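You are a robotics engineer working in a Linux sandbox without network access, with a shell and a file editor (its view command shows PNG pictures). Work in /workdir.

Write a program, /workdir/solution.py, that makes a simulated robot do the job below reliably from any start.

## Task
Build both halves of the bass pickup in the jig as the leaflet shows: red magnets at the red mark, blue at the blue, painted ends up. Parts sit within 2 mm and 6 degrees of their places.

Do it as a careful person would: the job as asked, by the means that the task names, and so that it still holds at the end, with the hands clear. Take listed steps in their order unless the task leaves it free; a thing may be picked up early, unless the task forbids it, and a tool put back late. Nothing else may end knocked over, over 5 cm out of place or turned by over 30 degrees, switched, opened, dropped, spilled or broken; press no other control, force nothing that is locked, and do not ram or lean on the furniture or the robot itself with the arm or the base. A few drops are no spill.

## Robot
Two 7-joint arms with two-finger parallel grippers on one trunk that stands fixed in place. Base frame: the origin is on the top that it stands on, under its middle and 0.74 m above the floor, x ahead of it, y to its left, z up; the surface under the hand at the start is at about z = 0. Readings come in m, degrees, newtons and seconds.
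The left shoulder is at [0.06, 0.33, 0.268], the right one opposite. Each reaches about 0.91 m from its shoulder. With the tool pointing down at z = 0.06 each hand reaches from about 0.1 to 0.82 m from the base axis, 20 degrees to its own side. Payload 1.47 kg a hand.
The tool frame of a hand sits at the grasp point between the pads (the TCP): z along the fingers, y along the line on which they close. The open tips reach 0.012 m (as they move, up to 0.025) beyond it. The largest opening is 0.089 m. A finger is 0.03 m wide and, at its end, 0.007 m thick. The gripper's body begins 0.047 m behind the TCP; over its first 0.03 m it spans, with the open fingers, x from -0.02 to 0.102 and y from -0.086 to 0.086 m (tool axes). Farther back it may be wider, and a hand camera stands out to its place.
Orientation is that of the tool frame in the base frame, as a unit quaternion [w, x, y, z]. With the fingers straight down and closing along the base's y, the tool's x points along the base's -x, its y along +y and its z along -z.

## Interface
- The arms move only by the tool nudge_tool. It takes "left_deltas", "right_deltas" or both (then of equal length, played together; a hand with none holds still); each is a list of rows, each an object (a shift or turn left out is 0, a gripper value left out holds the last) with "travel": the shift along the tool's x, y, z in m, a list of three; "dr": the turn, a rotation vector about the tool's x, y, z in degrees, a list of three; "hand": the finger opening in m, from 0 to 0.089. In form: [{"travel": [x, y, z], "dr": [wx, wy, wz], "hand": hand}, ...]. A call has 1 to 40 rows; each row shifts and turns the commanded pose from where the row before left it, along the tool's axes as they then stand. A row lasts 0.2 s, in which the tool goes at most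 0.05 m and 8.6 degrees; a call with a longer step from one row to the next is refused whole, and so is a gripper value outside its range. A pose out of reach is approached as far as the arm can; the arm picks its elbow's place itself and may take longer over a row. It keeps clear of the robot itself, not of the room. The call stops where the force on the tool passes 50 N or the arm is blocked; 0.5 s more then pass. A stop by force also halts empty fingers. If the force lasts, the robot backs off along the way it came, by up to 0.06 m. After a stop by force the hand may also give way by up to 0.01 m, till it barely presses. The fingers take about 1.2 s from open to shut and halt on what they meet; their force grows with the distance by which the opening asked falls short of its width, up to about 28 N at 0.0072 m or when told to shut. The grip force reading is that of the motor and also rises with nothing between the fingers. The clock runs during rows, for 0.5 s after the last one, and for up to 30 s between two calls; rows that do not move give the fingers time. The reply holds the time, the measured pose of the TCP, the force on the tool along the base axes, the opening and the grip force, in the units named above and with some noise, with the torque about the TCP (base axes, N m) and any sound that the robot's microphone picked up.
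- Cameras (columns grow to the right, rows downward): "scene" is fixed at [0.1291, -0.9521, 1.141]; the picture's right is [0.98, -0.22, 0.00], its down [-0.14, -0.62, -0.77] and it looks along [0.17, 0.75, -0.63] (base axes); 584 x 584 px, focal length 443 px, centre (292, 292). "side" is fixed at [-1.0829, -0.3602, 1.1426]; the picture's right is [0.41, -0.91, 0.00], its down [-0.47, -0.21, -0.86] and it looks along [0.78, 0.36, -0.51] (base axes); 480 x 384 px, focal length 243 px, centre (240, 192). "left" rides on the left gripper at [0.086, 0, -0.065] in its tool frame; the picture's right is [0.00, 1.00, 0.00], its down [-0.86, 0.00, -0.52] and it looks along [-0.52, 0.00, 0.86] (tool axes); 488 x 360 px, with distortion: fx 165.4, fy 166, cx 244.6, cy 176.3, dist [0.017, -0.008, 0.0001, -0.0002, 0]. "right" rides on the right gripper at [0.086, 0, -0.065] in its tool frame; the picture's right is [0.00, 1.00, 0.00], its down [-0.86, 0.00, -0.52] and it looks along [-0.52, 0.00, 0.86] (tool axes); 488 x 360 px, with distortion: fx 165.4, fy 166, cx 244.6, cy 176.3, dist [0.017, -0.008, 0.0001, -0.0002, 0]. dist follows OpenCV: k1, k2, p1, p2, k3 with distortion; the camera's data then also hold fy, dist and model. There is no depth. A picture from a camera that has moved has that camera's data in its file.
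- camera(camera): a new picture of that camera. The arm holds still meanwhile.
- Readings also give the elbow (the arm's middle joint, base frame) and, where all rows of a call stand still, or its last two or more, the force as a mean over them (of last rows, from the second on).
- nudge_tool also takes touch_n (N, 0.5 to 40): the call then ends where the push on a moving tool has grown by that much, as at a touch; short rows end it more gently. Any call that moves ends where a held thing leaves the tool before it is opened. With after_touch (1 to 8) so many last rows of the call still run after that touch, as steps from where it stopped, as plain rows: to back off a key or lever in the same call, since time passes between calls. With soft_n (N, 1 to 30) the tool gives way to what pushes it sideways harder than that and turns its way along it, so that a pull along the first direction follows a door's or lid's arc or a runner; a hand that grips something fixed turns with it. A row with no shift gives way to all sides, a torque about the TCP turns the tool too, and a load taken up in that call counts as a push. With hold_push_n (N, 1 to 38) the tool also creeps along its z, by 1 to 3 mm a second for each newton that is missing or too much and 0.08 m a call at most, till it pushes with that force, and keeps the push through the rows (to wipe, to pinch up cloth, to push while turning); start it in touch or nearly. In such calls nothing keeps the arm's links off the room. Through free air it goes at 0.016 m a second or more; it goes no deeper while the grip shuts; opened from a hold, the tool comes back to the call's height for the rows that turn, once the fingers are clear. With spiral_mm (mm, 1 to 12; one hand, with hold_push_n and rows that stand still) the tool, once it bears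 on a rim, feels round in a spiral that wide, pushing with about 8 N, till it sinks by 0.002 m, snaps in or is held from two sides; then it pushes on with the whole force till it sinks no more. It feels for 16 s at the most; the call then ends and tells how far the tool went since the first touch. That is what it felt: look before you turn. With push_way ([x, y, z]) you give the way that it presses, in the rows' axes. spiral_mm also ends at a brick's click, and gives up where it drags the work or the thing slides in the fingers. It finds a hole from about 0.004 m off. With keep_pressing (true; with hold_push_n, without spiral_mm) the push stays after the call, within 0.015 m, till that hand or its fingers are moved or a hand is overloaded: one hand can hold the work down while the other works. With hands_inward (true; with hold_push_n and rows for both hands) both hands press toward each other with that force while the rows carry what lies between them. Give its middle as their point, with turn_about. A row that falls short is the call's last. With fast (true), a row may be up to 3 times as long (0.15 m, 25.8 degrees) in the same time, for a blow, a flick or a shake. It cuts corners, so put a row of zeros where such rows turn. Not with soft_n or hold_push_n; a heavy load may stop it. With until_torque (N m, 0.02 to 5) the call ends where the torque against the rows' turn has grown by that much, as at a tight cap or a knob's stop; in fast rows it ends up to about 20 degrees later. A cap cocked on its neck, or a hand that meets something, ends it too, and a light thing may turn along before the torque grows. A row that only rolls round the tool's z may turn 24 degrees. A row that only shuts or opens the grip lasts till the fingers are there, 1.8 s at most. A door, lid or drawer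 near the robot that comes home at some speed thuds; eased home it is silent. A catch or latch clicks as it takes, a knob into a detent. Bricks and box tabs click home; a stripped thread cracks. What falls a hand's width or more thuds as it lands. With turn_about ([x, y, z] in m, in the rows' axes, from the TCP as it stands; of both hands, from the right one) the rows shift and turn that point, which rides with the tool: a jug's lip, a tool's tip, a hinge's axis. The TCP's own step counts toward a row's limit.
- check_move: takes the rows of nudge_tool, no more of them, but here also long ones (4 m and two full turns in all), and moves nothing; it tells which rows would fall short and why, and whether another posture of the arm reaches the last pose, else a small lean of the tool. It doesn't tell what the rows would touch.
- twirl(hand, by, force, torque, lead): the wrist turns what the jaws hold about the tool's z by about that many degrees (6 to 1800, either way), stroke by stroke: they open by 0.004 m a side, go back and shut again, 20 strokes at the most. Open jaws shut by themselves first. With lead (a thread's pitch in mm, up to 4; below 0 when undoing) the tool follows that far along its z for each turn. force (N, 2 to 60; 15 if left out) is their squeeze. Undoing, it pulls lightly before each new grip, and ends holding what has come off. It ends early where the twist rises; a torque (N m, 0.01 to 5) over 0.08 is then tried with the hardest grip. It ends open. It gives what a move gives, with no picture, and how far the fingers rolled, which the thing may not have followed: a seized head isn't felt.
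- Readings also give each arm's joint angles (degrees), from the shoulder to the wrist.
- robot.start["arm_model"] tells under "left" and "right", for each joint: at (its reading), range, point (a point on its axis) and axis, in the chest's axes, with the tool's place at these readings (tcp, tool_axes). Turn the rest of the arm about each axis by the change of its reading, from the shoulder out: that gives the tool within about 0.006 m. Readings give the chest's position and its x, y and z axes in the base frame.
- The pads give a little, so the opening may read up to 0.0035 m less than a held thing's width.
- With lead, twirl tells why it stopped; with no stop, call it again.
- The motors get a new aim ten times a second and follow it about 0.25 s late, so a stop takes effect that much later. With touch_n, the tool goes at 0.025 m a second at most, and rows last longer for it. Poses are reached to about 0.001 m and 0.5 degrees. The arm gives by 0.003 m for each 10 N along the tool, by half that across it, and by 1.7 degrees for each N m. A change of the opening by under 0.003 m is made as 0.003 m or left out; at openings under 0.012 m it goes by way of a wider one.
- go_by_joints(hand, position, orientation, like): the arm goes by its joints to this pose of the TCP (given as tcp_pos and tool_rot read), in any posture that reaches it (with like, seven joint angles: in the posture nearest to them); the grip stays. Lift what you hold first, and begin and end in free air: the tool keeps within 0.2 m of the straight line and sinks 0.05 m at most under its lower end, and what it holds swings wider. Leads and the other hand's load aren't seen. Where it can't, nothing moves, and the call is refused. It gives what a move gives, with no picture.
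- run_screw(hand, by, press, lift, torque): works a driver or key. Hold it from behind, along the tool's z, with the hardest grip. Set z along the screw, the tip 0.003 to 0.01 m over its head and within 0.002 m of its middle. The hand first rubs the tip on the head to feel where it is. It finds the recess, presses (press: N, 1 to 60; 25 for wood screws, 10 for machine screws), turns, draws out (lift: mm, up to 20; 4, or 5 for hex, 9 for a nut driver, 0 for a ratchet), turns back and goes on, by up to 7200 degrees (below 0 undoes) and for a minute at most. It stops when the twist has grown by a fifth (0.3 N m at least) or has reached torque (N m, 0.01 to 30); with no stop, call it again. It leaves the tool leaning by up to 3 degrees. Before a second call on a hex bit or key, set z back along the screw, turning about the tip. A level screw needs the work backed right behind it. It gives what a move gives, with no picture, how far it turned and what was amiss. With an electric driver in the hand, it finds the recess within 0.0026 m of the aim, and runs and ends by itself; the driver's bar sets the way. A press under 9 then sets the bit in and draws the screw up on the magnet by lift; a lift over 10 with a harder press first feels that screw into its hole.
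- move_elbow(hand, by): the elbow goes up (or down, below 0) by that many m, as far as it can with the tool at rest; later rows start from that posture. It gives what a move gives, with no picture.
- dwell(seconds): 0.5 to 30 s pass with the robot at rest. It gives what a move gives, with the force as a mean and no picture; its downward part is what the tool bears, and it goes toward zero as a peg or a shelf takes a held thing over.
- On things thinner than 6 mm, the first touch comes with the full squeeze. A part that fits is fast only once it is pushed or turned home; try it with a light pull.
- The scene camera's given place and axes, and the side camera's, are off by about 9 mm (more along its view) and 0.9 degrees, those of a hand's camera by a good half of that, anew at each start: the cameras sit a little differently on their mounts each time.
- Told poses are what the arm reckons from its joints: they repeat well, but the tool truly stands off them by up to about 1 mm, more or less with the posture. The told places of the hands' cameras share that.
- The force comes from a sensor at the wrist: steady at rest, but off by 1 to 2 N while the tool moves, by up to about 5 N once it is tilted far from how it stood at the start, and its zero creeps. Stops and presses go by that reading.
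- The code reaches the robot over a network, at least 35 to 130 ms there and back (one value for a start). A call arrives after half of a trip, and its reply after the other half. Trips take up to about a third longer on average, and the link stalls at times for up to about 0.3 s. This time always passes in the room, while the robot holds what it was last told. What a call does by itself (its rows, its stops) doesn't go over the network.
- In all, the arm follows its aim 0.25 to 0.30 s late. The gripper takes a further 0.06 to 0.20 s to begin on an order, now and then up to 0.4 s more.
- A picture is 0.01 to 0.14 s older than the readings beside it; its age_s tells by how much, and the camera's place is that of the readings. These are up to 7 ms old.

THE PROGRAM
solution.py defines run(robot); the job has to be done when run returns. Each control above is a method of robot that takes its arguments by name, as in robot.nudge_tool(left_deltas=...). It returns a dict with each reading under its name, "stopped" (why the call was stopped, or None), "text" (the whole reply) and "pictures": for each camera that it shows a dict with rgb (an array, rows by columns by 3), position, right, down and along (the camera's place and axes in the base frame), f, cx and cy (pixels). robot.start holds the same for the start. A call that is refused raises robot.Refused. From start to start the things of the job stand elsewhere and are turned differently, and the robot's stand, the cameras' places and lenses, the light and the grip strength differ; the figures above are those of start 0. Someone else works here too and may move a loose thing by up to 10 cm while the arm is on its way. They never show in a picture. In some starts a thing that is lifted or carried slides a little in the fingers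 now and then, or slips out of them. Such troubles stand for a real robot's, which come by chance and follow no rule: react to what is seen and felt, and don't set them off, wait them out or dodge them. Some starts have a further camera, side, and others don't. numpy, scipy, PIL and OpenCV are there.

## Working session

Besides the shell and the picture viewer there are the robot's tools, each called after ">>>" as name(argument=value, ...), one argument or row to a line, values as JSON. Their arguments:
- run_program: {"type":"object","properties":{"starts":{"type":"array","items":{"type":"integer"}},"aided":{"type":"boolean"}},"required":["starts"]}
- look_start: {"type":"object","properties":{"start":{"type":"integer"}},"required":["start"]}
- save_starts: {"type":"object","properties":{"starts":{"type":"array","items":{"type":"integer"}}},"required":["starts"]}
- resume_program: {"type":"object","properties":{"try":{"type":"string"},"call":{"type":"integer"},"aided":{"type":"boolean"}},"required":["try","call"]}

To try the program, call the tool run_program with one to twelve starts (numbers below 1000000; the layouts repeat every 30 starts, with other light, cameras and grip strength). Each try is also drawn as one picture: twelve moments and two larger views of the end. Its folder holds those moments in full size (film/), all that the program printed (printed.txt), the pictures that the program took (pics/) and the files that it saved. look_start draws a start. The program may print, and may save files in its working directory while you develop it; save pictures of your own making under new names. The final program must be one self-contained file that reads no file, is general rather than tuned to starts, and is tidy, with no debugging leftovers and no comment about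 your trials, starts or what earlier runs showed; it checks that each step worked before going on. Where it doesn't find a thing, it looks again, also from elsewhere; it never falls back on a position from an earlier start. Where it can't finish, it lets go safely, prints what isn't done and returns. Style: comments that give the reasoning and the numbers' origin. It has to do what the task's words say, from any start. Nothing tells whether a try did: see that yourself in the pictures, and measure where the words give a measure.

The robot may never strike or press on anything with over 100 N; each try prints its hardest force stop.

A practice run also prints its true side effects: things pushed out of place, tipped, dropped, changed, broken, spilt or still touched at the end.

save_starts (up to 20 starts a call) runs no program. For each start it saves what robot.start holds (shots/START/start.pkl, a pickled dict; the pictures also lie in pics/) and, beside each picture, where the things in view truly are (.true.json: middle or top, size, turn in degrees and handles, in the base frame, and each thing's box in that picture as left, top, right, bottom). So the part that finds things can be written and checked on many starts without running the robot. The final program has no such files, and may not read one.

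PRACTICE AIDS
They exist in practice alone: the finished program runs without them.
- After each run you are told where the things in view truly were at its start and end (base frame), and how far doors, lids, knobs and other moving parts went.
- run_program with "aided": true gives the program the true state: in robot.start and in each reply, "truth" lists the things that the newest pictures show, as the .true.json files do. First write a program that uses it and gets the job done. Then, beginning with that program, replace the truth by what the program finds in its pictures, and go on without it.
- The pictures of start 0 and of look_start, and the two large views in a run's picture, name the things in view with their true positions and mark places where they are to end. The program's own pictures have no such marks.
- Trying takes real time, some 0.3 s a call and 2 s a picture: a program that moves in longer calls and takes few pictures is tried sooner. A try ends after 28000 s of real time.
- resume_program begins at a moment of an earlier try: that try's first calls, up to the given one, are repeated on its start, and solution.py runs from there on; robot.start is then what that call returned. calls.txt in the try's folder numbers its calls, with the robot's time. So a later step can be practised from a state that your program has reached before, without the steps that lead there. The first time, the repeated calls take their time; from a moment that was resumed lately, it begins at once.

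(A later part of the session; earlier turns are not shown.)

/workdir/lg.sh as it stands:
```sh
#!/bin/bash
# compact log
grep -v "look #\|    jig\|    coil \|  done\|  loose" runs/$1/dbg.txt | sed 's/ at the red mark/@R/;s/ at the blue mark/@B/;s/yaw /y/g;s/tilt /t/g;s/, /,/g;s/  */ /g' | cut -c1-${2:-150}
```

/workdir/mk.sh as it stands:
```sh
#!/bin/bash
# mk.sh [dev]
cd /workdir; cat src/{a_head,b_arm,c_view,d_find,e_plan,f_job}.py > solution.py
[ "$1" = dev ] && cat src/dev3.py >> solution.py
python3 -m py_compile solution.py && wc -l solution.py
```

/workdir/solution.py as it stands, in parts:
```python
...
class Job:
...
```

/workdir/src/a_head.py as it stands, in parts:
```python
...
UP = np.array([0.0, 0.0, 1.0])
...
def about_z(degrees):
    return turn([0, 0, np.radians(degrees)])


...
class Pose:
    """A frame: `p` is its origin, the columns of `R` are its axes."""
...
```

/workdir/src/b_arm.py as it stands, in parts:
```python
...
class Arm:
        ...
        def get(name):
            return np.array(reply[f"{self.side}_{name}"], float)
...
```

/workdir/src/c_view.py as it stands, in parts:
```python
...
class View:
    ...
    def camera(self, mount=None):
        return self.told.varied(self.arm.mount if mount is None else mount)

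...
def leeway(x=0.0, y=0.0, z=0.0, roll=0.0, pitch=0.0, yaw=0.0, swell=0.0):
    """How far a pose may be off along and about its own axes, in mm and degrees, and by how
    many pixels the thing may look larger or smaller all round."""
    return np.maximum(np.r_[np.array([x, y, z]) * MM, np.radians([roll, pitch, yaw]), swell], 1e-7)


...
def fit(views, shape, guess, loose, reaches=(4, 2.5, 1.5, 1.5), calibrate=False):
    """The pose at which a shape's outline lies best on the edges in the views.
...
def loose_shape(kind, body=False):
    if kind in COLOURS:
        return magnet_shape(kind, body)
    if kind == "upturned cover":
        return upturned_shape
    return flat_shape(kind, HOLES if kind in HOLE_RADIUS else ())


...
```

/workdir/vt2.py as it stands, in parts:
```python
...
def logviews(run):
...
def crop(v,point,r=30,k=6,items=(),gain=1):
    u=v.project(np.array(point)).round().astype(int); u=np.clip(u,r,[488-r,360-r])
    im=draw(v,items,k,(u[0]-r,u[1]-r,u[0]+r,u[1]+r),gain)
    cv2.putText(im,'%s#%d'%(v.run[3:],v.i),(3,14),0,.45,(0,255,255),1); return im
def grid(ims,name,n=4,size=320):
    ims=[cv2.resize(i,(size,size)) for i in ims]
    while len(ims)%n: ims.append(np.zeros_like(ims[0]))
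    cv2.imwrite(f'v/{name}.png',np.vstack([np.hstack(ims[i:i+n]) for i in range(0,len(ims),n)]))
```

```bash
cd /workdir && ./mk.sh dev && cat >> solution.py <<'E'

PATIENCE=3
_adv=Job.advance
def _a(s,slot):
    if slot.kind not in ('plate',): raise RuntimeError('plates done')
    _adv(s,slot)
Job.advance=_a
E
cat vt.py | head -60
```

```text
1878 solution.py
from lib0 import *
import types
import numpy as np
np.set_printoptions(suppress=True,linewidth=200,precision=3)
def load(parts):
    g={}
    exec(compile(''.join(open(f'src/{p}.py').read() for p in parts),'sol','exec'),g); return g
class FA:
    def __init__(s,side): s.side=side; s.mount=np.zeros(6); s.eye=np.array([.086,0,-.065])
def views(path,g,arms=None):
    arms=arms or {a:FA(a) for a in('left','right')}; out=[]
    for tag,side,rep,o in pickle.load(open(path,'rb')):
        g['Arm'].read(arms[side],rep); v=g['View'](o['pictures'][side],arms[side]); v.tag=tag; v.truth=o.get('truth'); out.append(v)
    return out,arms
def ortho(v,pose,w,h,res=0.00025):
    x=np.arange(-w/2,w/2,res); y=np.arange(h/2,-h/2,-res); X,Y=np.meshgrid(x,y)
    P=pose(np.stack([X,Y,0*X],-1)); return np.clip(v.sample(v.project(P)),0,255).astype(np.uint8)[...,::-1].copy()
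def draw(v,items,k=4,box=None,gain=1):
    im=up(np.clip(v.rgb*gain,0,255).astype(np.uint8)[...,::-1],k)
    for pose,shape in items:
        o=shape(pose.inv()(v.camera().p)); P=pose(o[:,:3]); vis=v.sees(P)
        for u,s in zip(v.project(P),vis):
            cv2.circle(im,tuple(np.round(((u+.5)*k-.5)*8).astype(int)),8,(0,255,0) if s else (255,0,255),-1,cv2.LINE_AA,3)
    if box is not None: im=im[box[1]*k:box[3]*k,box[0]*k:box[2]*k]
    return im
```

>>> run_program(
  starts=[83,87,71],
  aided=true,
)

```text
start 83: the program ran to its end; ended at 284 s after 272 calls; force stops 0; side effects: none; picture: runs/040_start83/film.png
truly, at the start (base frame, m): pickup jig middle [0.215, -0.183, 0.012], turned -25.0 degrees; brass base plate middle [0.209, 0.08, 0.017], turned -87.0 degrees; wound coil middle [0.223, 0.18, 0.008], turned -24.0 degrees; pickup cover middle [0.306, 0.175, 0.007], turned 162.0 degrees; north pole magnet middle [0.234, -0.352, 0.022], turned -90.0 degrees; north pole magnet middle [0.234, -0.384, 0.022], turned -90.0 degrees; north pole magnet middle [0.286, -0.416, 0.022], turned -90.0 degrees; north pole magnet middle [0.313, -0.437, 0.01], turned 33.0 degrees; brass base plate middle [0.209, -0.01, 0.017], turned -92.0 degrees; wound coil middle [0.268, -0.039, 0.016], turned -131.0 degrees; pickup cover middle [0.337, -0.01, 0.015], turned -96.0 degrees; south pole magnet middle [0.314, -0.396, 0.01], turned -54.0 degrees; south pole magnet middle [0.266, -0.322, 0.01], turned -39.0 degrees; south pole magnet middle [0.251, -0.496, 0.004], turned -172.0 degrees; south pole magnet middle [0.234, -0.448, 0.022], turned -90.0 degrees; pickup leaflet middle [0.505, -0.185, 0.133], turned -88.0 degrees
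truly, at the end (base frame, m): pickup jig middle [0.215, -0.183, 0.012], turned -25.0 degrees; brass base plate middle [0.242, -0.22, 0.019], turned -26.0 degrees; wound coil middle [0.223, 0.18, 0.008], turned -24.0 degrees; pickup cover middle [0.306, 0.175, 0.007], turned 162.0 degrees; north pole magnet middle [0.234, -0.352, 0.022], turned -90.0 degrees; north pole magnet middle [0.234, -0.384, 0.022], turned -90.0 degrees; north pole magnet middle [0.286, -0.416, 0.022], turned -90.0 degrees; north pole magnet middle [0.313, -0.437, 0.01], turned 33.0 degrees; brass base plate middle [0.189, -0.146, 0.019], turned -26.0 degrees; wound coil middle [0.268, -0.039, 0.016], turned -131.0 degrees; pickup cover middle [0.337, -0.01, 0.015], turned -96.0 degrees; south pole magnet middle [0.314, -0.396, 0.01], turned -54.0 degrees; south pole magnet middle [0.266, -0.322, 0.01], turned -39.0 degrees; south pole magnet middle [0.251, -0.496, 0.004], turned -172.0 degrees; south pole magnet middle [0.234, -0.448, 0.022], turned -90.0 degrees; coil board middle [0.275, 0.035, 0.008], turned -90.0 degrees
a part has slipped out of the left hand; looking again
a plate at the blue mark does not seem to sit right; looking again
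Traceback (most recent call last):
  File "solution.py", line 1876, in run
    try: _run(robot)
         ~~~~^^^^^^^
  File "solution.py", line 1791, in run
    job.build()
    ~~~~~~~~~^^
  File "solution.py", line 1763, in build
    self.advance(self.bench.missing()[0])
    ~~~~~~~~~~~~^^^^^^^^^^^^^^^^^^^^^^^^^
  File "solution.py", line 1883, in _a
    if slot.kind not in ('plate',): raise RuntimeError('plates done')
                                    ^^^^^^^^^^^^^^^^^^^^^^^^^^^^^^^^^
RuntimeError: plates done

start 87: the program ran to its end; ended at 189 s after 153 calls; force stops 0; side effects: none; picture: runs/040_start87/film.png
truly, at the start (base frame, m): pickup jig middle [0.302, -0.047, 0.012], turned 32.0 degrees; brass base plate middle [0.248, 0.236, 0.017], turned -85.0 degrees; wound coil middle [0.319, 0.281, 0.016], turned -133.0 degrees; pickup cover middle [0.379, 0.281, 0.015], turned -92.0 degrees; north pole magnet middle [0.284, -0.202, 0.022], turned -90.0 degrees; north pole magnet middle [0.284, -0.234, 0.022], turned -90.0 degrees; north pole magnet middle [0.344, -0.325, 0.01], turned 22.0 degrees; north pole magnet middle [0.336, -0.298, 0.022], turned -90.0 degrees; brass base plate middle [0.251, 0.146, 0.017], turned -90.0 degrees; wound coil middle [0.315, 0.148, 0.016], turned -83.0 degrees; pickup cover middle [0.379, 0.149, 0.015], turned -94.0 degrees; south pole magnet middle [0.336, -0.202, 0.022], turned -90.0 degrees; south pole magnet middle [0.366, -0.192, 0.01], turned 148.0 degrees; south pole magnet middle [0.267, -0.329, 0.01], turned -157.0 degrees; south pole magnet middle [0.284, -0.298, 0.022], turned -90.0 degrees; coil board middle [0.315, 0.193, 0.008], turned -88.0 degrees
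truly, at the end (base frame, m): pickup jig middle [0.302, -0.047, 0.012], turned 32.0 degrees; brass base plate middle [0.348, -0.044, 0.019], turned 32.0 degrees; wound coil middle [0.319, 0.281, 0.016], turned -133.0 degrees; pickup cover middle [0.379, 0.281, 0.015], turned -92.0 degrees; north pole magnet middle [0.284, -0.202, 0.022], turned -90.0 degrees; north pole magnet middle [0.284, -0.234, 0.022], turned -90.0 degrees; north pole magnet middle [0.344, -0.325, 0.01], turned 22.0 degrees; north pole magnet middle [0.336, -0.298, 0.022], turned -90.0 degrees; brass base plate middle [0.257, -0.05, 0.019], turned -148.0 degrees; wound coil middle [0.315, 0.148, 0.016], turned -83.0 degrees; pickup cover middle [0.379, 0.149, 0.015], turned -94.0 degrees; south pole magnet middle [0.336, -0.202, 0.022], turned -90.0 degrees; south pole magnet middle [0.366, -0.192, 0.01], turned 148.0 degrees; south pole magnet middle [0.267, -0.329, 0.01], turned -157.0 degrees; south pole magnet middle [0.284, -0.298, 0.022], turned -90.0 degrees; magnet stand middle [0.31, -0.25, 0.009], turned -90.0 degrees
Traceback (most recent call last):
  File "solution.py", line 1876, in run
    try: _run(robot)
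         ~~~~^^^^^^^
  File "solution.py", line 1791, in run
    job.build()
    ~~~~~~~~~^^
  File "solution.py", line 1763, in build
    self.advance(self.bench.missing()[0])
    ~~~~~~~~~~~~^^^^^^^^^^^^^^^^^^^^^^^^^
  File "solution.py", line 1883, in _a
    if slot.kind not in ('plate',): raise RuntimeError('plates done')
                                    ^^^^^^^^^^^^^^^^^^^^^^^^^^^^^^^^^
RuntimeError: plates done

start 71: the program ran to its end; ended at 173 s after 151 calls; force stops 0; side effects: none; picture: runs/040_start71/film.png
truly, at the start (base frame, m): pickup jig middle [0.239, -0.091, 0.012], turned 73.0 degrees; brass base plate middle [0.209, 0.18, 0.017], turned -87.0 degrees; wound coil middle [0.274, 0.167, 0.016], turned 94.0 degrees; pickup cover middle [0.287, 0.284, 0.007], turned -119.0 degrees; north pole magnet middle [0.191, -0.297, 0.004], turned -61.0 degrees; north pole magnet middle [0.234, -0.284, 0.022], turned -90.0 degrees; north pole magnet middle [0.286, -0.316, 0.022], turned -90.0 degrees; north pole magnet middle [0.263, -0.376, 0.01], turned 99.0 degrees; brass base plate middle [0.209, 0.09, 0.017], turned -92.0 degrees; wound coil middle [0.273, 0.09, 0.016], turned -85.0 degrees; pickup cover middle [0.376, 0.165, 0.014], turned 24.0 degrees; south pole magnet middle [0.308, -0.222, 0.01], turned 178.0 degrees; south pole magnet middle [0.316, -0.284, 0.01], turned -14.0 degrees; south pole magnet middle [0.234, -0.316, 0.022], turned -90.0 degrees; south pole magnet middle [0.234, -0.348, 0.022], turned -90.0 degrees; pickup leaflet middle [0.498, -0.091, 0.133], turned -91.0 degrees
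truly, at the end (base frame, m): pickup jig middle [0.239, -0.091, 0.012], turned 73.0 degrees; brass base plate middle [0.272, -0.059, 0.019], turned -107.0 degrees; wound coil middle [0.274, 0.167, 0.016], turned 94.0 degrees; pickup cover middle [0.287, 0.284, 0.007], turned -119.0 degrees; north pole magnet middle [0.191, -0.297, 0.004], turned -61.0 degrees; north pole magnet middle [0.234, -0.284, 0.022], turned -90.0 degrees; north pole magnet middle [0.286, -0.316, 0.022], turned -90.0 degrees; north pole magnet middle [0.263, -0.376, 0.01], turned 99.0 degrees; brass base plate middle [0.206, -0.123, 0.019], turned -107.0 degrees; wound coil middle [0.273, 0.09, 0.016], turned -85.0 degrees; pickup cover middle [0.376, 0.165, 0.014], turned 24.0 degrees; south pole magnet middle [0.308, -0.222, 0.01], turned 178.0 degrees; south pole magnet middle [0.316, -0.284, 0.01], turned -14.0 degrees; south pole magnet middle [0.234, -0.316, 0.022], turned -90.0 degrees; south pole magnet middle [0.234, -0.348, 0.022], turned -90.0 degrees; coil board middle [0.275, 0.135, 0.008], turned -90.0 degrees
Traceback (most recent call last):
  File "solution.py", line 1876, in run
    try: _run(robot)
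         ~~~~^^^^^^^
  File "solution.py", line 1791, in run
    job.build()
    ~~~~~~~~~^^
  File "solution.py", line 1763, in build
    self.advance(self.bench.missing()[0])
    ~~~~~~~~~~~~^^^^^^^^^^^^^^^^^^^^^^^^^
  File "solution.py", line 1883, in _a
    if slot.kind not in ('plate',): raise RuntimeError('plates done')
                                    ^^^^^^^^^^^^^^^^^^^^^^^^^^^^^^^^^
RuntimeError: plates done
```

```bash
cd /workdir && ./lg.sh 040_start83 170; cat > solution.py <<'E'
def run(robot):
    s=robot.start
    print(s['text'][:700])
    for t in s.get('truth',[]):
        if 'plate' in t['name']: print(t)
    o=robot.camera(camera='left')
    for t in o.get('truth',[]):
        if 'plate' in t['name']: print(t)
E
```

```text
 POSTURE right [-132.0,3.0,0.0,101.0,0.0,75.0,-62.0] [-114.0,4.0,-19.0,101.0,1.0,76.0,-63.0]
 cal right [0.4,3.2,1.4] [-0.22 0.31 -0.05] [215.5,-183.7,18.0] y-25.9 t0.0 m 0.99 s 0.99
 POSTURE right [-132.0,3.0,0.0,101.0,0.0,75.0,-62.0] [-118.0,3.0,-14.0,101.0,1.0,76.0,-62.0]
 cal left [1.4,3.7,-9.5] [-0.05 -0.09 0.35] [215.4,-183.3,18.0] y-25.7 t0.0 m 1.00 s 1.00
PLAN a plate@R left plate cost 0.6 drawback 0.0 [209.2,-10.7,16.6] y-91.5 t0.0 real 145
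 part [209.3,-9.4,19.6] y-91.8 t0.0 m 1.00 s 1.00 TRUE d [0.3,0.6,1.6] y-92.0 t0
 feel False short [-0.3,-0.1,0.4] p [209.2,-9.7,40.4] f [0.1,0.2,0.0] w 37.7
 grip p [209.2,-9.7,40.5] f [0.2,0.3,0.2] w 25.9
 held [0.3,0.0,20.8] y180.0 t0.0
 load [1.1,-0.5,21.0] y-179.2 t0.1 m 0.90 blind TRUE d [-1.0,-0.2,1.3] y-26.0 t0
 settle miss [0.3,-0.1,0.1] 0.04
 feel True short [0.5,-0.2,-6.2] p [189.1,-146.4,46.9] f [-1.6,0.5,0.6] w 25.9
 TRY plate 0 False
 load [0.8,-0.2,21.3] y-179.4 t0.2 m 0.92 blind TRUE d [0.0,0.1,1.6] y-25.0 t0
 settle miss [-0.1,-0.2,-0.2] -0.28
 feel True short [-0.2,-0.5,-6.6] p [189.7,-146.8,47.5] f [-0.4,0.4,0.2] w 25.9
 TRY plate 1 False
 load [1.2,-0.2,21.2] y-179.6 t0.3 m 0.82 blind TRUE d [-0.9,-0.3,2.0] y-25.0 t0
 settle miss [0.0,0.2,0.2] 0.15
 feel False short [0.5,-0.2,-2.6] p [188.6,-145.9,43.4] f [-1.4,2.7,4.4] w 25.9
 TRY plate 2 True
 grip p [188.9,-146.0,44.8] f [-0.3,0.5,-0.1] w 32.9
 seated a plate@R True off [0.5,0.3,0.4] y0.3 t1.5 m 0.97 s 1.00 TRUE d [0.2,0.0,0.7] y-26.0 t0
PLAN a plate@B left plate cost 0.5 drawback 0.0 [209.5,79.6,17.2] y-87.2 t0.0 real 266
 part [208.9,80.8,19.9] y-87.1 t0.0 m 1.00 s 1.00 TRUE d [-0.1,0.8,1.9] y-87.0 t0
 feel False short [-0.3,0.5,-0.1] p [209.4,80.5,41.1] f [0.2,0.1,0.2] w 38.1
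 grip p [209.5,80.4,41.2] f [0.3,0.1,0.5] w 25.9
 held [0.3,0.0,21.2] y180.0 t0.0
 STOP stopped (left hand): the held thing left the tool; the commanded pose is now the measured one t 163.6
 !! seat a part has slipped out of the left hand
 grip p [242.7,-209.0,115.4] f [-0.1,0.4,-0.1] w 0.0
 POSTURE left [-132.0,3.0,0.0,101.0,-0.0,75.0,-62.0] [-116.0,3.0,-17.0,101.0,1.0,76.0,-63.0]
 seated a plate@R True off [0.5,0.5,-0.5] y-0.1 t3.1 m 0.97 s 1.00 TRUE d [0.8,-0.1,-0.6] y-26.0 t0
PLAN a plate@B right plate cost 4.2 drawback 3.8 [261.6,-165.8,19.3] y-5.8 t0.0 real 368
 part [259.7,-165.1,22.4] y-5.6 t0.0 m 1.00 s 1.00 TRUE d [-1.3,-1.1,2.4] y-5.0 t180
 feel False short [0.2,-0.5,-0.2] p [250.5,-164.7,46.9] f [0.1,-0.7,0.4] w 35.5
 grip p [250.5,-164.6,47.1] f [0.0,-0.4,0.8] w 25.5
 held [-15.3,0.0,21.3] y180.0 t15.0
 load [-15.3,-1.0,22.0] y179.3 t15.1 m 1.00 blind TRUE d [-1.1,0.3,2.4] y-26.0 t180
 settle miss [0.2,0.1,-0.2] 0.13
 feel True short [0.7,0.2,-4.3] p [234.4,-216.6,49.1] f [0.0,-0.7,0.8] w 25.5
 TRY plate 0 False
 load [-14.3,-1.5,20.0] y178.9 t15.3 m 0.83 blind TRUE d [-0.8,0.2,1.9] y-26.0 t175
 settle miss [0.1,-0.0,-0.1] 0.10
 feel True short [1.4,-0.2,-6.7] p [234.5,-217.0,49.2] f [0.1,-0.8,0.7] w 25.5
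 TRY plate 1 False
 load [-14.2,-1.2,19.9] y178.9 t15.3 m 0.85 blind TRUE d [-0.9,0.0,1.5] y-27.0 t175
 settle miss [-0.1,0.2,-0.7] 0.16
 feel True short [2.0,-0.1,-7.6] p [233.3,-216.2,50.2] f [0.1,-0.9,0.0] w 25.9
 TRY plate 2 False
 load [-14.9,-1.1,20.2] y178.9 t15.3 m 0.98 blind TRUE d [-0.5,-0.4,1.6] y-26.0 t176
 settle miss [0.2,0.1,-0.9] 0.02
 feel True short [1.8,0.1,-7.9] p [234.9,-217.0,51.0] f [0.1,-0.9,0.6] w 25.9
 TRY plate 3 False
 load [-15.6,-0.9,21.7] y178.9 t15.1 m 1.00 blind TRUE d [-1.3,-0.2,2.1] y-26.0 t178
 settle miss [0.1,0.2,-0.3] -0.26
 feel True short [1.1,0.4,-3.8] p [233.1,-216.6,48.5] f [0.7,-0.1,0.9] w 25.9
 TRY plate 4 True
 grip p [232.9,-216.7,49.4] f [0.4,-0.9,0.6] w 33.7
 seated a plate@B False off [-0.2,0.3,0.7] y0.4 t2.6 m 0.96 s 0.92 TRUE d [-0.9,-1.2,-0.0] y-26.0 t180
 !! seat a plate@B does not seem to sit right
 POSTURE right [-48.0,3.0,0.0,123.0,4.0,68.0,-167.0] [-36.0,3.0,-12.0,123.0,5.0,68.0,-168.0]
 POSTURE left [30.0,-2.0,0.0,129.0,8.0,66.0,-154.0] [20.0,-2.0,9.0,129.0,8.0,66.0,-154.0]
 seated a plate@R True off [0.5,0.3,-0.3] y-0.2 t2.2 m 0.94 s 1.00 TRUE d [0.7,-0.2,-0.2] y-26.0 t0
 seated a plate@B True off [0.0,0.0,-0.3] y-0.7 t2.1 m 0.97 s 1.00 TRUE d [0.3,-0.4,-0.3] y-26.0 t180
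Traceback (most recent call last):
 File "solution.py",line 1876,in run
 try: _run(robot)
 ~~~~^^^^^^^
 File "solution.py",line 1791,in run
 job.build()
 ~~~~~~~~~^^
 File "solution.py",line 1763,in build
 self.advance(self.bench.missing()[0])
 ~~~~~~~~~~~~^^^^^^^^^^^^^^^^^^^^^^^^^
 File "solution.py",line 1883,in _a
 if slot.kind not in ('plate',): raise RuntimeError('plates done')
 ^^^^^^^^^^^^^^^^^^^^^^^^^^^^^^^^^
RuntimeError: plates done

END real 538
```

>>> resume_program(
  try="039_start83",
  call=127,
  aided=true,
)

```text
start 83: the program ran to its end; ended at 154 s after 1 calls; force stops 1, the hardest at 50 N; side effects: none; picture: runs/041_start83/film.png
truly, at the start (base frame, m): pickup jig middle [0.215, -0.183, 0.012], turned -25.0 degrees; brass base plate middle [0.209, 0.08, 0.017], turned -87.0 degrees; wound coil middle [0.223, 0.18, 0.008], turned -24.0 degrees; pickup cover middle [0.306, 0.175, 0.007], turned 162.0 degrees; north pole magnet middle [0.234, -0.352, 0.022], turned -90.0 degrees; north pole magnet middle [0.234, -0.384, 0.022], turned -90.0 degrees; north pole magnet middle [0.286, -0.416, 0.022], turned -90.0 degrees; north pole magnet middle [0.313, -0.437, 0.01], turned 33.0 degrees; brass base plate middle [0.209, -0.01, 0.017], turned -92.0 degrees; wound coil middle [0.268, -0.039, 0.016], turned -131.0 degrees; pickup cover middle [0.337, -0.01, 0.015], turned -96.0 degrees; south pole magnet middle [0.314, -0.396, 0.01], turned -54.0 degrees; south pole magnet middle [0.266, -0.322, 0.01], turned -39.0 degrees; south pole magnet middle [0.251, -0.496, 0.004], turned -172.0 degrees; south pole magnet middle [0.234, -0.448, 0.022], turned -90.0 degrees; pickup leaflet middle [0.505, -0.185,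 0.133], turned -88.0 degrees
truly, at the end (base frame, m): pickup jig middle [0.215, -0.183, 0.012], turned -25.0 degrees; brass base plate middle [0.209, 0.08, 0.017], turned -87.0 degrees; wound coil middle [0.223, 0.18, 0.008], turned -24.0 degrees; pickup cover middle [0.306, 0.175, 0.007], turned 162.0 degrees; north pole magnet middle [0.234, -0.352, 0.022], turned -90.0 degrees; north pole magnet middle [0.234, -0.384, 0.022], turned -90.0 degrees; north pole magnet middle [0.286, -0.416, 0.022], turned -90.0 degrees; north pole magnet middle [0.313, -0.437, 0.01], turned 33.0 degrees; brass base plate middle [0.189, -0.146, 0.019], turned -25.0 degrees; wound coil middle [0.268, -0.039, 0.016], turned -131.0 degrees; pickup cover middle [0.337, -0.01, 0.015], turned -96.0 degrees; south pole magnet middle [0.314, -0.396, 0.01], turned -54.0 degrees; south pole magnet middle [0.251, -0.496, 0.004], turned -172.0 degrees; south pole magnet middle [0.234, -0.448, 0.022], turned -90.0 degrees; coil board middle [0.275, 0.035, 0.008], turned -90.0 degrees; patch plug middle [0.198, 0.266, 0.011], turned -90.0 degrees
clock: 154.2
left_tcp_pos: [0.2091, 0.0807, 0.0413]
left_tool_rot: [0.001, 0.689, 0.725, -0.001]
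left_contact_force: [-0.1, 0.3, 0.3]
left_wrist_torque: [-0.05, -0.01, 0.0]
left_gripper_width: 0.0381
left_finger_force: 0.0
left_joint angles: [54.5, -10.4, 5.1, 165.4, 2.4, 24.8, 150.3]
left_elbow: [0.0549, 0.328, 0.5661]
right_tcp_pos: [-0.2699, -0.6998, 0.2998]
right_tool_rot: [0.001, 0.819, -0.574, 0.0]
right_contact_force: [0.0, 0.4, -0.2]
right_wrist_torque: [-0.07, 0.0, -0.01]
right_gripper_width: 0.0888
right_finger_force: 0.2
right_joint angles: [-117.3, 3.2, -14.9, 101.5, 0.8, 75.3, -62.3]
right_elbow: [0.017, -0.3831, 0.5581]
left joints allow a turn about the tool's z of: [360.0, -3
{'name': 'brass base plate', 'centre': [0.209, 0.08, 0.017], 'size': [0.056, 0.026, 0.002], 'yaw': -87.0, 'tilt': 0, 'foot_top_z': [0.016, 0.018]}
{'name': 'brass base plate', 'centre': [0.189, -0.146, 0.019], 'size': [0.056, 0.026, 0.002], 'yaw': -25.0, 'tilt': 0, 'foot_top_z': [0.018, 0.02]}
{'name': 'brass base plate', 'centre': [0.209, 0.08, 0.017], 'size': [0.056, 0.026, 0.002], 'yaw': -87.0, 'tilt': 0, 'foot_top_z': [0.016, 0.018]}
{'name': 'brass base plate', 'centre': [0.189, -0.146, 0.019], 'size': [0.056, 0.026, 0.002], 'yaw': -25.0, 'tilt': 0, 'foot_top_z': [0.018, 0.02]}
```

>>> resume_program(
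  try="039_start83",
  call=128,
  aided=true,
)

```text
start 83: the program ran to its end; ended at 156 s after 1 calls; force stops 0; side effects: sp plate0 is still touched; picture: runs/042_start83/film.png
truly, at the start (base frame, m): pickup jig middle [0.215, -0.183, 0.012], turned -25.0 degrees; brass base plate middle [0.209, 0.08, 0.017], turned -87.0 degrees; wound coil middle [0.223, 0.18, 0.008], turned -24.0 degrees; pickup cover middle [0.306, 0.175, 0.007], turned 162.0 degrees; north pole magnet middle [0.234, -0.352, 0.022], turned -90.0 degrees; north pole magnet middle [0.234, -0.384, 0.022], turned -90.0 degrees; north pole magnet middle [0.286, -0.416, 0.022], turned -90.0 degrees; north pole magnet middle [0.313, -0.437, 0.01], turned 33.0 degrees; brass base plate middle [0.209, -0.01, 0.017], turned -92.0 degrees; wound coil middle [0.268, -0.039, 0.016], turned -131.0 degrees; pickup cover middle [0.337, -0.01, 0.015], turned -96.0 degrees; south pole magnet middle [0.314, -0.396, 0.01], turned -54.0 degrees; south pole magnet middle [0.266, -0.322, 0.01], turned -39.0 degrees; south pole magnet middle [0.251, -0.496, 0.004], turned -172.0 degrees; south pole magnet middle [0.234, -0.448, 0.022], turned -90.0 degrees; pickup leaflet middle [0.505, -0.185, 0.133], turned -88.0 degrees
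truly, at the end (base frame, m): pickup jig middle [0.215, -0.183, 0.012], turned -25.0 degrees; brass base plate middle [0.216, 0.08, 0.017], turned -87.0 degrees; wound coil middle [0.223, 0.18, 0.008], turned -24.0 degrees; pickup cover middle [0.306, 0.175, 0.007], turned 162.0 degrees; north pole magnet middle [0.234, -0.352, 0.022], turned -90.0 degrees; north pole magnet middle [0.234, -0.384, 0.022], turned -90.0 degrees; north pole magnet middle [0.286, -0.416, 0.022], turned -90.0 degrees; north pole magnet middle [0.313, -0.437, 0.01], turned 33.0 degrees; brass base plate middle [0.189, -0.146, 0.019], turned -25.0 degrees; wound coil middle [0.268, -0.039, 0.016], turned -131.0 degrees; pickup cover middle [0.337, -0.01, 0.015], turned -96.0 degrees; south pole magnet middle [0.314, -0.396, 0.01], turned -54.0 degrees; south pole magnet middle [0.251, -0.496, 0.004], turned -172.0 degrees; south pole magnet middle [0.234, -0.448, 0.022], turned -90.0 degrees; coil board middle [0.275, 0.035, 0.008], turned -90.0 degrees; patch plug middle [0.198, 0.266, 0.011], turned -90.0 degrees
clock: 156.0
left_tcp_pos: [0.2093, 0.0803, 0.0424]
left_tool_rot: [0.001, 0.689, 0.725, -0.001]
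left_contact_force: [-0.3, 0.2, 3.4]
left_mean force: [-0.32, 0.26, 2.51]
left_wrist_torque: [-0.03, 0.01, 0.0]
left_gripper_width: 0.0
left_finger_force: 22.2
left_joint angles: [54.5, -10.6, 5.1, 165.3, 2.4, 25.1, 150.3]
left_elbow: [0.055, 0.3289, 0.566]
right_tcp_pos: [-0.2699, -0.6996, 0.2997]
right_tool_rot: [0.001, 0.819, -0.574, 0.0]
right_contact_force: [-0.1, 0.6, -0.3]
right_mean force: [-0.03, 0.58, -0.32]
right_wrist_torque: [-0.1, -0.02, -0.01]
right_gripper_width: 0.0888
right_finger_force: 0.2
right_joint angles: [-117.3, 3.2, -14.9, 101.5, 0.8, 75.3, -62.3]
right_elbow: [0.0169, 
{'name': 'brass base plate', 'centre': [0.216, 0.08, 0.017], 'size': [0.056, 0.026, 0.002], 'yaw': -87.0, 'tilt': 0, 'foot_top_z': [0.016, 0.018]}
{'name': 'brass base plate', 'centre': [0.189, -0.146, 0.019], 'size': [0.056, 0.026, 0.002], 'yaw': -25.0, 'tilt': 0, 'foot_top_z': [0.018, 0.02]}
{'name': 'brass base plate', 'centre': [0.216, 0.08, 0.017], 'size': [0.056, 0.026, 0.002], 'yaw': -87.0, 'tilt': 0, 'foot_top_z': [0.016, 0.018]}
{'name': 'brass base plate', 'centre': [0.189, -0.146, 0.019], 'size': [0.056, 0.026, 0.002], 'yaw': -25.0, 'tilt': 0, 'foot_top_z': [0.018, 0.02]}
```

```bash
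cd /workdir && cp v/final_v1.py.txt solution.py && for r in runs/03[1-7]_* runs/040_*; do [ -f $r/dbg.txt ] && awk -v r=$(basename $r) '/^PLAN a plate/{p=$0; sub(/.*drawback [0-9.]+ /,"",p); sub(/ real.*/,"",p); on=1} /^PLAN a (coil|red|blue|cover)/{on=0} on&&/^    part/{print r, p, "|", $0}' $r/dbg.txt; done | sed 's/yaw /y/g;s/tilt /t/g;s/, /,/g;s/  */ /g' | cut -c1-160
```

```text
032_start10 [259.3,140.2,16.3] y87.9 t0.0 m 1.00 s 1.00 | part [258.9,139.3,19.6] y87.7 t0.0 m 1.00 s 1.00 TRUE d [-0.1,-0.7,1.6] y-92.0 t0
032_start10 [259.5,230.2,16.7] y93.0 t0.0 m 1.00 s 1.00 | part [259.1,228.0,19.2] y92.7 t0.0 m 1.00 s 1.00 TRUE d [0.1,-1.0,1.2] y-87.0 t0
032_start12 [209.2,90.1,17.7] y-92.0 t0.0 | part [208.5,90.9,17.8] y-92.1 t0.0 m 1.00 s 1.00 TRUE d [-0.5,0.9,-0.2] y-92.0 t0
032_start12 [209.0,180.0,17.8] y-86.9 t0.0 | part [208.5,180.6,18.5] y-87.2 t0.0 m 1.00 s 1.00 TRUE d [-0.5,0.6,0.5] y-87.0 t0
032_start12 [185.1,-47.1,19.8] y145.1 t0.0 m 0.97 s 0.67 | part [185.5,-47.9,21.0] y145.2 t0.0 m 0.92 s 1.00 TRUE d [0.5,-0.9,1.0] y-35.0 t0
032_start28 [258.3,229.1,17.2] y-87.2 t0.0 | part [258.7,230.7,18.2] y-86.5 t0.0 m 1.00 s 1.00 TRUE d [-0.3,0.7,0.2] y-87.0 t0
032_start28 [280.9,298.4,10.7] y-99.7 t0.0 | part [280.6,303.3,15.3] y-100.7 t0.0 m 0.73 s 1.00 TRUE d [21.6,163.3,-2.7] y-92.0 t0
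032_start28 [222.2,-59.3,20.0] y-34.8 t0.0 m 1.00 s -1.00 | part [211.3,-51.6,34.2] y-35.0 t0.0 m 1.00 s 1.00 TRUE d [-87.7,46.4,14.2] y-35.0 t0
032_start28 [211.3,-51.6,34.2] y-35.0 t0.0 m 1.00 s 1.00 | part [211.3,-51.2,34.9] y-35.0 t0.0 m 1.00 s 1.00 TRUE d [-87.7,46.8,14.9] y-35.0 t0
032_start28 [260.6,-17.9,32.9] y145.5 t0.0 m 0.83 s 0.67 | part [258.9,-16.8,34.9] y145.7 t0.0 m 0.98 s 1.00 TRUE d [-0.1,0.2,0.9] y145.0 t0
032_start28 [261.8,146.4,4.6] y-90.9 t0.0 | part [260.6,146.2,4.6] y-88.7 t12.3 m 0.83 s 1.00 TRUE d [1.7,6.3,-13.4] y-92.0 t0
032_start28 [298.9,-97.2,19.7] y145.4 t0.0 m 1.00 s 0.67 | part [299.5,-98.0,21.1] y145.6 t0.0 m 0.97 s 1.00 TRUE d [0.5,0.0,1.1] y-35.0 t0
032_start28 [257.5,139.1,17.7] y87.9 t0.0 m 0.59 s 1.00 | part [258.3,138.7,19.1] y88.6 t0.0 m 1.00 s 1.00 TRUE d [-0.7,-1.3,1.1] y-92.0 t0
032_start34 [258.2,140.1,16.8] y87.9 t0.0 m 1.00 s 1.00 | part [259.3,139.4,18.3] y88.0 t0.0 m 1.00 s 1.00 
032_start34 [258.2,230.1,17.6] y92.9 t0.0 m 1.00 s 1.00 | part [259.4,229.5,18.5] y92.9 t0.0 m 1.00 s 1.00 
033_start1 [209.0,89.7,17.6] y-92.0 t0.0 | part [208.8,90.6,18.7] y-91.9 t0.0 m 0.98 s 1.00 TRUE d [-0.2,0.6,0.7] y-92.0 t0
033_start1 [208.8,179.6,17.1] y93.1 t0.0 m 0.99 s 1.00 | part [209.4,179.0,18.5] y92.6 t0.0 m 1.00 s 1.00 TRUE d [0.4,-1.0,0.5] y-87.0 t0
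033_start28 [259.1,139.6,17.2] y-92.1 t0.0 | part [258.9,140.9,18.8] y-92.2 t0.0 m 1.00 s 1.00 TRUE d [-0.1,0.9,0.8] y-92.0 t0
033_start28 [259.2,229.6,17.0] y-87.1 t0.0 | part [258.7,230.2,18.9] y-87.1 t0.0 m 1.00 s 1.00 TRUE d [-0.3,0.2,0.9] y-87.0 t0
033_start3 [259.4,80.4,17.3] y92.7 t0.0 m 1.00 s 1.00 | part [259.5,80.0,18.7] y92.8 t0.0 m 1.00 s 1.00 TRUE d [0.5,0.0,0.7] y-87.0 t0
033_start3 [259.2,-10.0,16.4] y88.2 t0.0 m 1.00 s 0.82 | part [259.6,-9.8,18.5] y87.7 t0.0 m 0.97 s 1.00 TRUE d [0.6,0.2,0.5] y-92.0 t0
033_start47 [209.0,89.7,17.7] y-92.5 t0.0 | part [208.9,90.9,19.2] y-92.4 t0.0 m 1.00 s 1.00 TRUE d [-0.1,0.9,1.2] y-92.0 t0
033_start47 [209.9,179.1,22.8] y-88.0 t10.2 | part [208.9,180.8,20.0] y-87.2 t0.0 m 1.00 s 1.00 TRUE d [-0.1,0.8,2.0] y-87.0 t0
033_start47 [208.5,91.4,17.7] y-92.9 t0.0 | part [208.7,92.8,19.4] y-92.4 t0.0 m 0.98 s 1.00 TRUE d [0.7,0.8,1.4] y-92.0 t0
037_start62 [259.0,80.2,18.0] y93.3 t0.0 m 1.00 s 1.00 | part [259.2,79.1,18.4] y92.8 t0.0 m 1.00 s 1.00 TRUE d [0.2,-0.9,0.4] y-87.0 t0
037_start62 [259.1,-9.7,17.0] y-92.1 t0.0 | part [259.6,-9.0,17.8] y-91.7 t0.0 m 1.00 s 1.00 TRUE d [0.6,1.0,-0.2] y-92.0 t0
037_start62 [258.6,81.1,17.9] y-86.2 t0.0 | part [259.1,81.6,18.1] y-86.3 t0.0 m 1.00 s 1.00 TRUE d [0.1,0.6,0.1] y-86.0 t0
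037_start64 [259.2,139.7,17.0] y-92.1 t0.0 | part [258.9,140.3,18.0] y-92.1 t0.0 m 0.98 s 1.00 TRUE d [-0.1,0.3,0.0] y-92.0 t0
037_start64 [259.2,229.8,17.1] y93.1 t0.0 m 1.00 s 1.00 | part [259.0,229.5,18.7] y93.0 t0.0 m 1.00 s 1.00 TRUE d [0.0,-0.5,0.7] y-87.0 t0
037_start66 [208.8,90.8,17.9] y-92.0 t0.0 | part [208.4,91.0,18.4] y-92.1 t0.0 m 0.98 s 1.00 TRUE d [-0.6,1.0,0.4] y-92.0 t0
037_start66 [208.9,180.7,18.3] y92.9 t0.0 m 0.97 s 1.00 | part [209.3,179.0,19.0] y92.5 t0.0 m 1.00 s 1.00 TRUE d [0.3,-1.0,1.0] y-87.0 t0
037_start67 [259.5,140.0,17.5] y-92.0 t0.0 | part [259.5,140.3,18.2] y-92.0 t0.0 m 1.00 s 1.00 TRUE d [0.5,0.3,0.2] y-92.0 t0
037_start67 [259.2,230.1,16.9] y-86.8 t0.0 | part [259.5,230.6,18.2] y-87.0 t0.0 m 1.00 s 1.00 TRUE d [0.5,0.6,0.2] y-87.0 t0
037_start68 [209.0,89.9,17.5] y-92.0 t0.0 | part [209.0,90.1,17.9] y-92.2 t0.0 m 1.00 s 1.00 TRUE d [-0.0,0.1,-0.1] y-92.0 t0
037_start68 [209.1,179.9,17.7] y93.0 t0.0 m 0.99 s 1.00 | part [209.5,179.8,18.7] y92.6 t0.0 m 1.00 s 1.00 TRUE d [0.5,-0.2,0.7] y-87.0 t0
037_start69 [258.9,29.2,17.5] y92.9 t0.0 m 1.00 s 1.00 | part [258.9,28.6,18.2] y92.9 t0.0 m 1.00 s 1.00 TRUE d [-0.1,-1.4,0.2] y-87.0 t0
037_start69 [258.5,-60.0,16.4] y88.1 t0.0 m 1.00 s 0.67 | part [258.8,-61.2,18.6] y87.8 t0.0 m 1.00 s 1.00 TRUE d [-0.2,-1.2,0.6] y-92.0 t0
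040_start71 [208.4,89.9,16.9] y-92.2 t0.0 | part [208.8,90.2,17.8] y-92.2 t0.0 m 1.00 s 1.00 TRUE d [-0.2,0.2,-0.2] y-92.0 t0
040_start71 [208.8,179.9,16.5] y92.7 t0.0 m 0.68 s 1.00 | part [208.8,177.9,19.5] y92.8 t0.0 m 1.00 s 1.00 TRUE d [-0.2,-2.1,1.5] y-87.0 t0
040_start83 [209.2,-10.7,16.6] y-91.5 t0.0 | part [209.3,-9.4,19.6] y-91.8 t0.0 m 1.00 s 1.00 TRUE d [0.3,0.6,1.6] y-92.0 t0
040_start83 [209.5,79.6,17.2] y-87.2 t0.0 | part [208.9,80.8,19.9] y-87.1 t0.0 m 1.00 s 1.00 TRUE d [-0.1,0.8,1.9] y-87.0 t0
040_start83 [261.6,-165.8,19.3] y-5.8 t0.0 | part [259.7,-165.1,22.4] y-5.6 t0.0 m 1.00 s 1.00 TRUE d [-1.3,-1.1,2.4] y-5.0 t180
040_start87 [251.0,144.6,17.6] y-90.2 t0.0 | part [251.5,146.6,18.4] y-90.0 t0.0 m 0.98 s 1.00 TRUE d [0.5,0.6,0.4] y-90.0 t0
040_start87 [247.8,234.9,15.7] y94.9 t0.0 m 1.00 s 1.00 | part [248.3,234.6,18.6] y94.6 t0.0 m 0.98 s 1.00 TRUE d [0.3,-1.4,0.6] y-85.0 t0
```

```bash
cd /workdir && for r in runs/033_* runs/037_* runs/040_*; do echo "$(basename $r): $(grep 'TRY' $r/dbg.txt | awk '{printf "%s%s ", substr($2,1,2), ($4=="True"?$3:"")}' | sed -E 's/[a-z]{2} //g')"; done; for r in runs/033_* runs/037_* runs/040_*; do awk -v r=$(basename $r) '/^PLAN a plate/{on=1} /^PLAN a (coil|red|blue|cover)/{on=0} on&&/^    (load|held|TRY)/{print r, $0}' $r/dbg.txt; done | sed 's/yaw /y/g;s/tilt /t/g;s/, /,/g;s/  */ /g' | cut -c5-130 | head -120
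```

```text
033_start1: pl0 pl1 co0 co2 co0 re0 re0 re0 re0 bl0 bl0 bl1 bl0 co0 co0 
033_start28: pl0 pl0 co0 co0 re0 re0 re0 re0 bl0 bl0 bl0 bl0 co0 co0 
033_start3: pl0 pl0 co0 co0 re0 re0 re0 re0 bl0 bl0 bl0 bl0 co0 co0 
033_start47: pl0 pl0 co0 co0 re0 re0 re0 re0 bl0 bl0 bl0 bl0 co0 co0 
037_start62: pl0 pl0 co0 co0 re0 re0 re0 re0 bl0 bl0 bl3 bl0 co0 co0 
037_start64: pl0 pl0 co0 co0 re0 re0 re0 re0 bl0 bl0 bl0 bl0 co0 co0 
037_start66: pl0 pl0 co0 co0 re1 re0 re0 re0 bl0 bl0 bl0 bl0 co0 co0 
037_start67: pl0 pl0 co0 co0 re0 re0 re0 re0 bl0 bl0 bl0 bl0 co0 co0 
037_start68: pl0 pl1 co0 co0 re0 re0 re0 re0 bl0 bl0 bl0 bl0 co0 co0 
037_start69: pl2 pl0 
040_start71: pl0 pl0 
040_start83: pl2 pl4 
040_start87: pl0 pl0 
start1 held [-0.4,0.0,20.8] y180.0 t0.0
start1 load [0.5,-0.1,21.1] y-179.7 t0.4 m 0.92 blind TRUE d [-0.4,0.5,0.9] y-36.0 t0
start1 TRY plate 0 True
start1 held [-0.0,0.0,21.2] y180.0 t0.0
start1 load [-0.2,-0.2,21.6] y179.6 t0.2 m 0.90 blind TRUE d [1.5,-0.8,0.7] y-36.0 t0
start1 TRY plate 0 False
start1 load [-0.0,0.1,21.6] y179.5 t0.2 m 0.88 blind TRUE d [1.2,-0.9,0.7] y-36.0 t0
start1 TRY plate 1 True
start28 held [0.0,0.0,21.2] y180.0 t0.0
start28 load [-0.9,-0.2,21.8] y-179.9 t0.1 m 0.97 blind TRUE d [-0.8,0.6,0.6] y-35.0 t0
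start28 TRY plate 0 True
start28 held [-0.5,0.0,20.8] y180.0 t0.0
start28 load [-0.9,-0.3,21.6] y-179.9 t0.0 m 0.92 blind TRUE d [-0.0,0.3,1.0] y-35.0 t0
start28 TRY plate 0 True
start3 held [-0.5,0.0,21.1] y180.0 t0.0
start3 load [-0.5,-0.7,21.3] y-179.6 t0.0 m 0.98 blind TRUE d [-0.3,-0.3,0.7] y-90.0 t0
start3 TRY plate 0 True
start3 held [0.4,0.0,20.2] y180.0 t0.0
start3 load [0.6,-0.5,21.5] y-179.7 t0.1 m 0.96 blind TRUE d [-0.0,0.6,1.9] y-91.0 t0
start3 TRY plate 0 True
start47 held [-0.3,0.0,21.3] y180.0 t0.0
start47 held [0.1,0.0,21.2] y180.0 t0.0
start47 load [1.2,-0.2,21.8] y-179.5 t0.2 m 0.88 blind TRUE d [-0.4,-0.0,0.9] y-40.0 t0
start47 TRY plate 0 True
start47 held [-0.5,0.0,21.2] y180.0 t0.0
start47 load [0.1,-0.1,21.7] y-179.5 t0.1 m 0.85 blind TRUE d [-0.4,0.4,1.0] y-40.0 t0
start47 TRY plate 0 True
start62 held [0.1,0.0,21.0] y180.0 t0.0
start62 held [-0.2,0.0,20.7] y180.0 t0.0
start62 load [-0.0,0.3,20.8] y-180.0 t0.3 m 0.90 blind TRUE d [0.7,-0.0,-0.7] y-159.0 t0
start62 TRY plate 0 True
start62 held [-0.1,0.0,20.8] y180.0 t0.0
start62 load [-1.6,0.2,21.7] y-180.0 t0.1 m 0.95 blind TRUE d [1.4,0.5,0.2] y-159.0 t0
start62 TRY plate 0 True
start64 held [0.4,0.0,20.9] y180.0 t0.0
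start64 load [-0.2,-0.6,20.9] y-179.3 t0.1 m 0.98 blind TRUE d [0.7,0.1,-0.3] y122.0 t0
start64 TRY plate 0 True
start64 held [-0.2,0.0,21.0] y180.0 t0.0
start64 load [1.1,-0.6,20.9] y-179.3 t0.4 m 0.96 blind TRUE d [-0.0,-0.3,0.7] y-58.0 t0
start64 TRY plate 0 True
start66 held [-0.5,0.0,21.1] y180.0 t0.0
start66 load [-0.4,-0.2,21.2] y179.9 t0.3 m 0.97 blind TRUE d [0.2,0.5,0.3] y-109.0 t0
start66 TRY plate 0 True
start66 held [-0.3,0.0,21.0] y180.0 t0.0
start66 load [-0.7,-0.1,21.5] y-179.7 t0.1 m 1.00 blind TRUE d [0.1,-0.7,0.9] y-109.0 t0
start66 TRY plate 0 True
start67 held [-0.2,0.0,21.2] y180.0 t0.0
start67 load [-0.9,0.7,21.8] y-180.0 t0.2 m 0.94 blind TRUE d [0.3,0.9,0.4] y-101.0 t0
start67 TRY plate 0 True
start67 held [-0.3,0.0,21.5] y180.0 t0.0
start67 load [-1.1,0.6,22.0] y-179.9 t0.1 m 0.94 blind TRUE d [0.5,0.5,-0.7] y-101.0 t0
start67 TRY plate 0 True
start68 held [0.1,0.0,21.7] y180.0 t0.0
start68 load [-0.3,-0.3,22.0] y179.7 t0.0 m 0.87 blind TRUE d [-0.6,0.0,0.0] y-167.0 t0
start68 TRY plate 0 True
start68 held [-0.3,0.0,21.1] y180.0 t0.0
start68 load [0.5,0.2,21.9] y-179.8 t0.3 m 0.88 blind TRUE d [-0.1,-0.1,0.9] y-168.0 t0
start68 TRY plate 0 False
start68 load [-1.5,0.2,22.7] y-179.5 t0.1 m 0.93 blind TRUE d [-0.2,-0.7,0.5] y-168.0 t1
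start68 TRY plate 1 True
start69 held [0.2,0.0,21.1] y180.0 t0.0
start69 load [0.0,-0.2,20.9] y-179.9 t0.3 m 0.97 blind TRUE d [-1.9,-0.3,0.4] y-172.0 t0
start69 TRY plate 0 False
start69 load [-0.0,-0.0,21.0] y-179.9 t0.3 m 0.97 blind TRUE d [-1.4,-0.7,-0.2] y-172.0 t0
start69 TRY plate 1 False
start69 load [-0.1,-0.2,21.0] y-179.8 t0.3 m 0.95 blind TRUE d [-2.1,-0.1,0.1] y-172.0 t0
start69 TRY plate 2 True
start69 held [-0.1,0.0,21.1] y180.0 t0.0
start69 load [-0.2,0.1,21.8] y179.9 t0.2 m 0.95 blind TRUE d [-0.2,-0.1,-0.0] y8.0 t0
start69 TRY plate 0 True
start71 held [-0.2,0.0,20.8] y180.0 t0.0
start71 load [-0.8,0.1,21.4] y-179.7 t0.1 m 0.90 blind TRUE d [0.1,-0.5,-0.7] y-108.0 t0
start71 TRY plate 0 True
start71 held [-0.5,0.0,21.1] y180.0 t0.0
start71 load [-1.2,0.1,22.4] y-179.7 t0.1 m 1.00 blind TRUE d [-0.6,-1.8,1.3] y-108.0 t1
start71 TRY plate 0 True
start83 held [0.3,0.0,20.8] y180.0 t0.0
start83 load [1.1,-0.5,21.0] y-179.2 t0.1 m 0.90 blind TRUE d [-1.0,-0.2,1.3] y-26.0 t0
start83 TRY plate 0 False
start83 load [0.8,-0.2,21.3] y-179.4 t0.2 m 0.92 blind TRUE d [0.0,0.1,1.6] y-25.0 t0
start83 TRY plate 1 False
start83 load [1.2,-0.2,21.2] y-179.6 t0.3 m 0.82 blind TRUE d [-0.9,-0.3,2.0] y-25.0 t0
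start83 TRY plate 2 True
start83 held [0.3,0.0,21.2] y180.0 t0.0
start83 held [-15.3,0.0,21.3] y180.0 t15.0
start83 load [-15.3,-1.0,22.0] y179.3 t15.1 m 1.00 blind TRUE d [-1.1,0.3,2.4] y-26.0 t180
start83 TRY plate 0 False
start83 load [-14.3,-1.5,20.0] y178.9 t15.3 m 0.83 blind TRUE d [-0.8,0.2,1.9] y-26.0 t175
start83 TRY plate 1 False
start83 load [-14.2,-1.2,19.9] y178.9 t15.3 m 0.85 blind TRUE d [-0.9,0.0,1.5] y-27.0 t175
start83 TRY plate 2 False
start83 load [-14.9,-1.1,20.2] y178.9 t15.3 m 0.98 blind TRUE d [-0.5,-0.4,1.6] y-26.0 t176
start83 TRY plate 3 False
start83 load [-15.6,-0.9,21.7] y178.9 t15.1 m 1.00 blind TRUE d [-1.3,-0.2,2.1] y-26.0 t178
start83 TRY plate 4 True
start87 held [0.3,0.0,21.6] y180.0 t0.0
start87 load [-1.3,0.7,22.9] y179.8 t0.3 m 0.96 blind TRUE d [1.8,1.0,0.2] y-148.0 t0
start87 TRY plate 0 True
start87 held [-0.3,0.0,21.2] y180.0 t0.0
start87 load [-1.1,-0.2,22.8] y-179.6 t0.1 m 0.97 blind TRUE d [-0.3,0.5,0.8] y32.0 t0
start87 TRY plate 0 True
```

```bash
cd /workdir && cat > t28.py <<'E'
from vt2 import *
ims=[]
for run in ('040_start83','040_start71','037_start68','033_start47'):
    n=0
    for v in logviews(run):
        if v.tag=='take' and v.truth:
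            ax=v.tool(np.array([0,0,.06]))
            T=[t for t in v.truth if 'plate' in t['name'] and np.linalg.norm(np.array(t['centre'][:2])-ax[:2])<.025]
            if not T: continue
            t=T[0]; P=Pose(np.array(t['centre'])+UP*.001,about_z(t['yaw']))
            f=fit([v],loose_shape('plate'),P,leeway(3,3,0,0,0,3))
            ims.append(crop(v,P.p,38,8,[(f,loose_shape('plate'))])); n+=1
            if n==2: break
grid(ims,'g',4,400)
E
python3 t28.py
```

```text
(no output)
```

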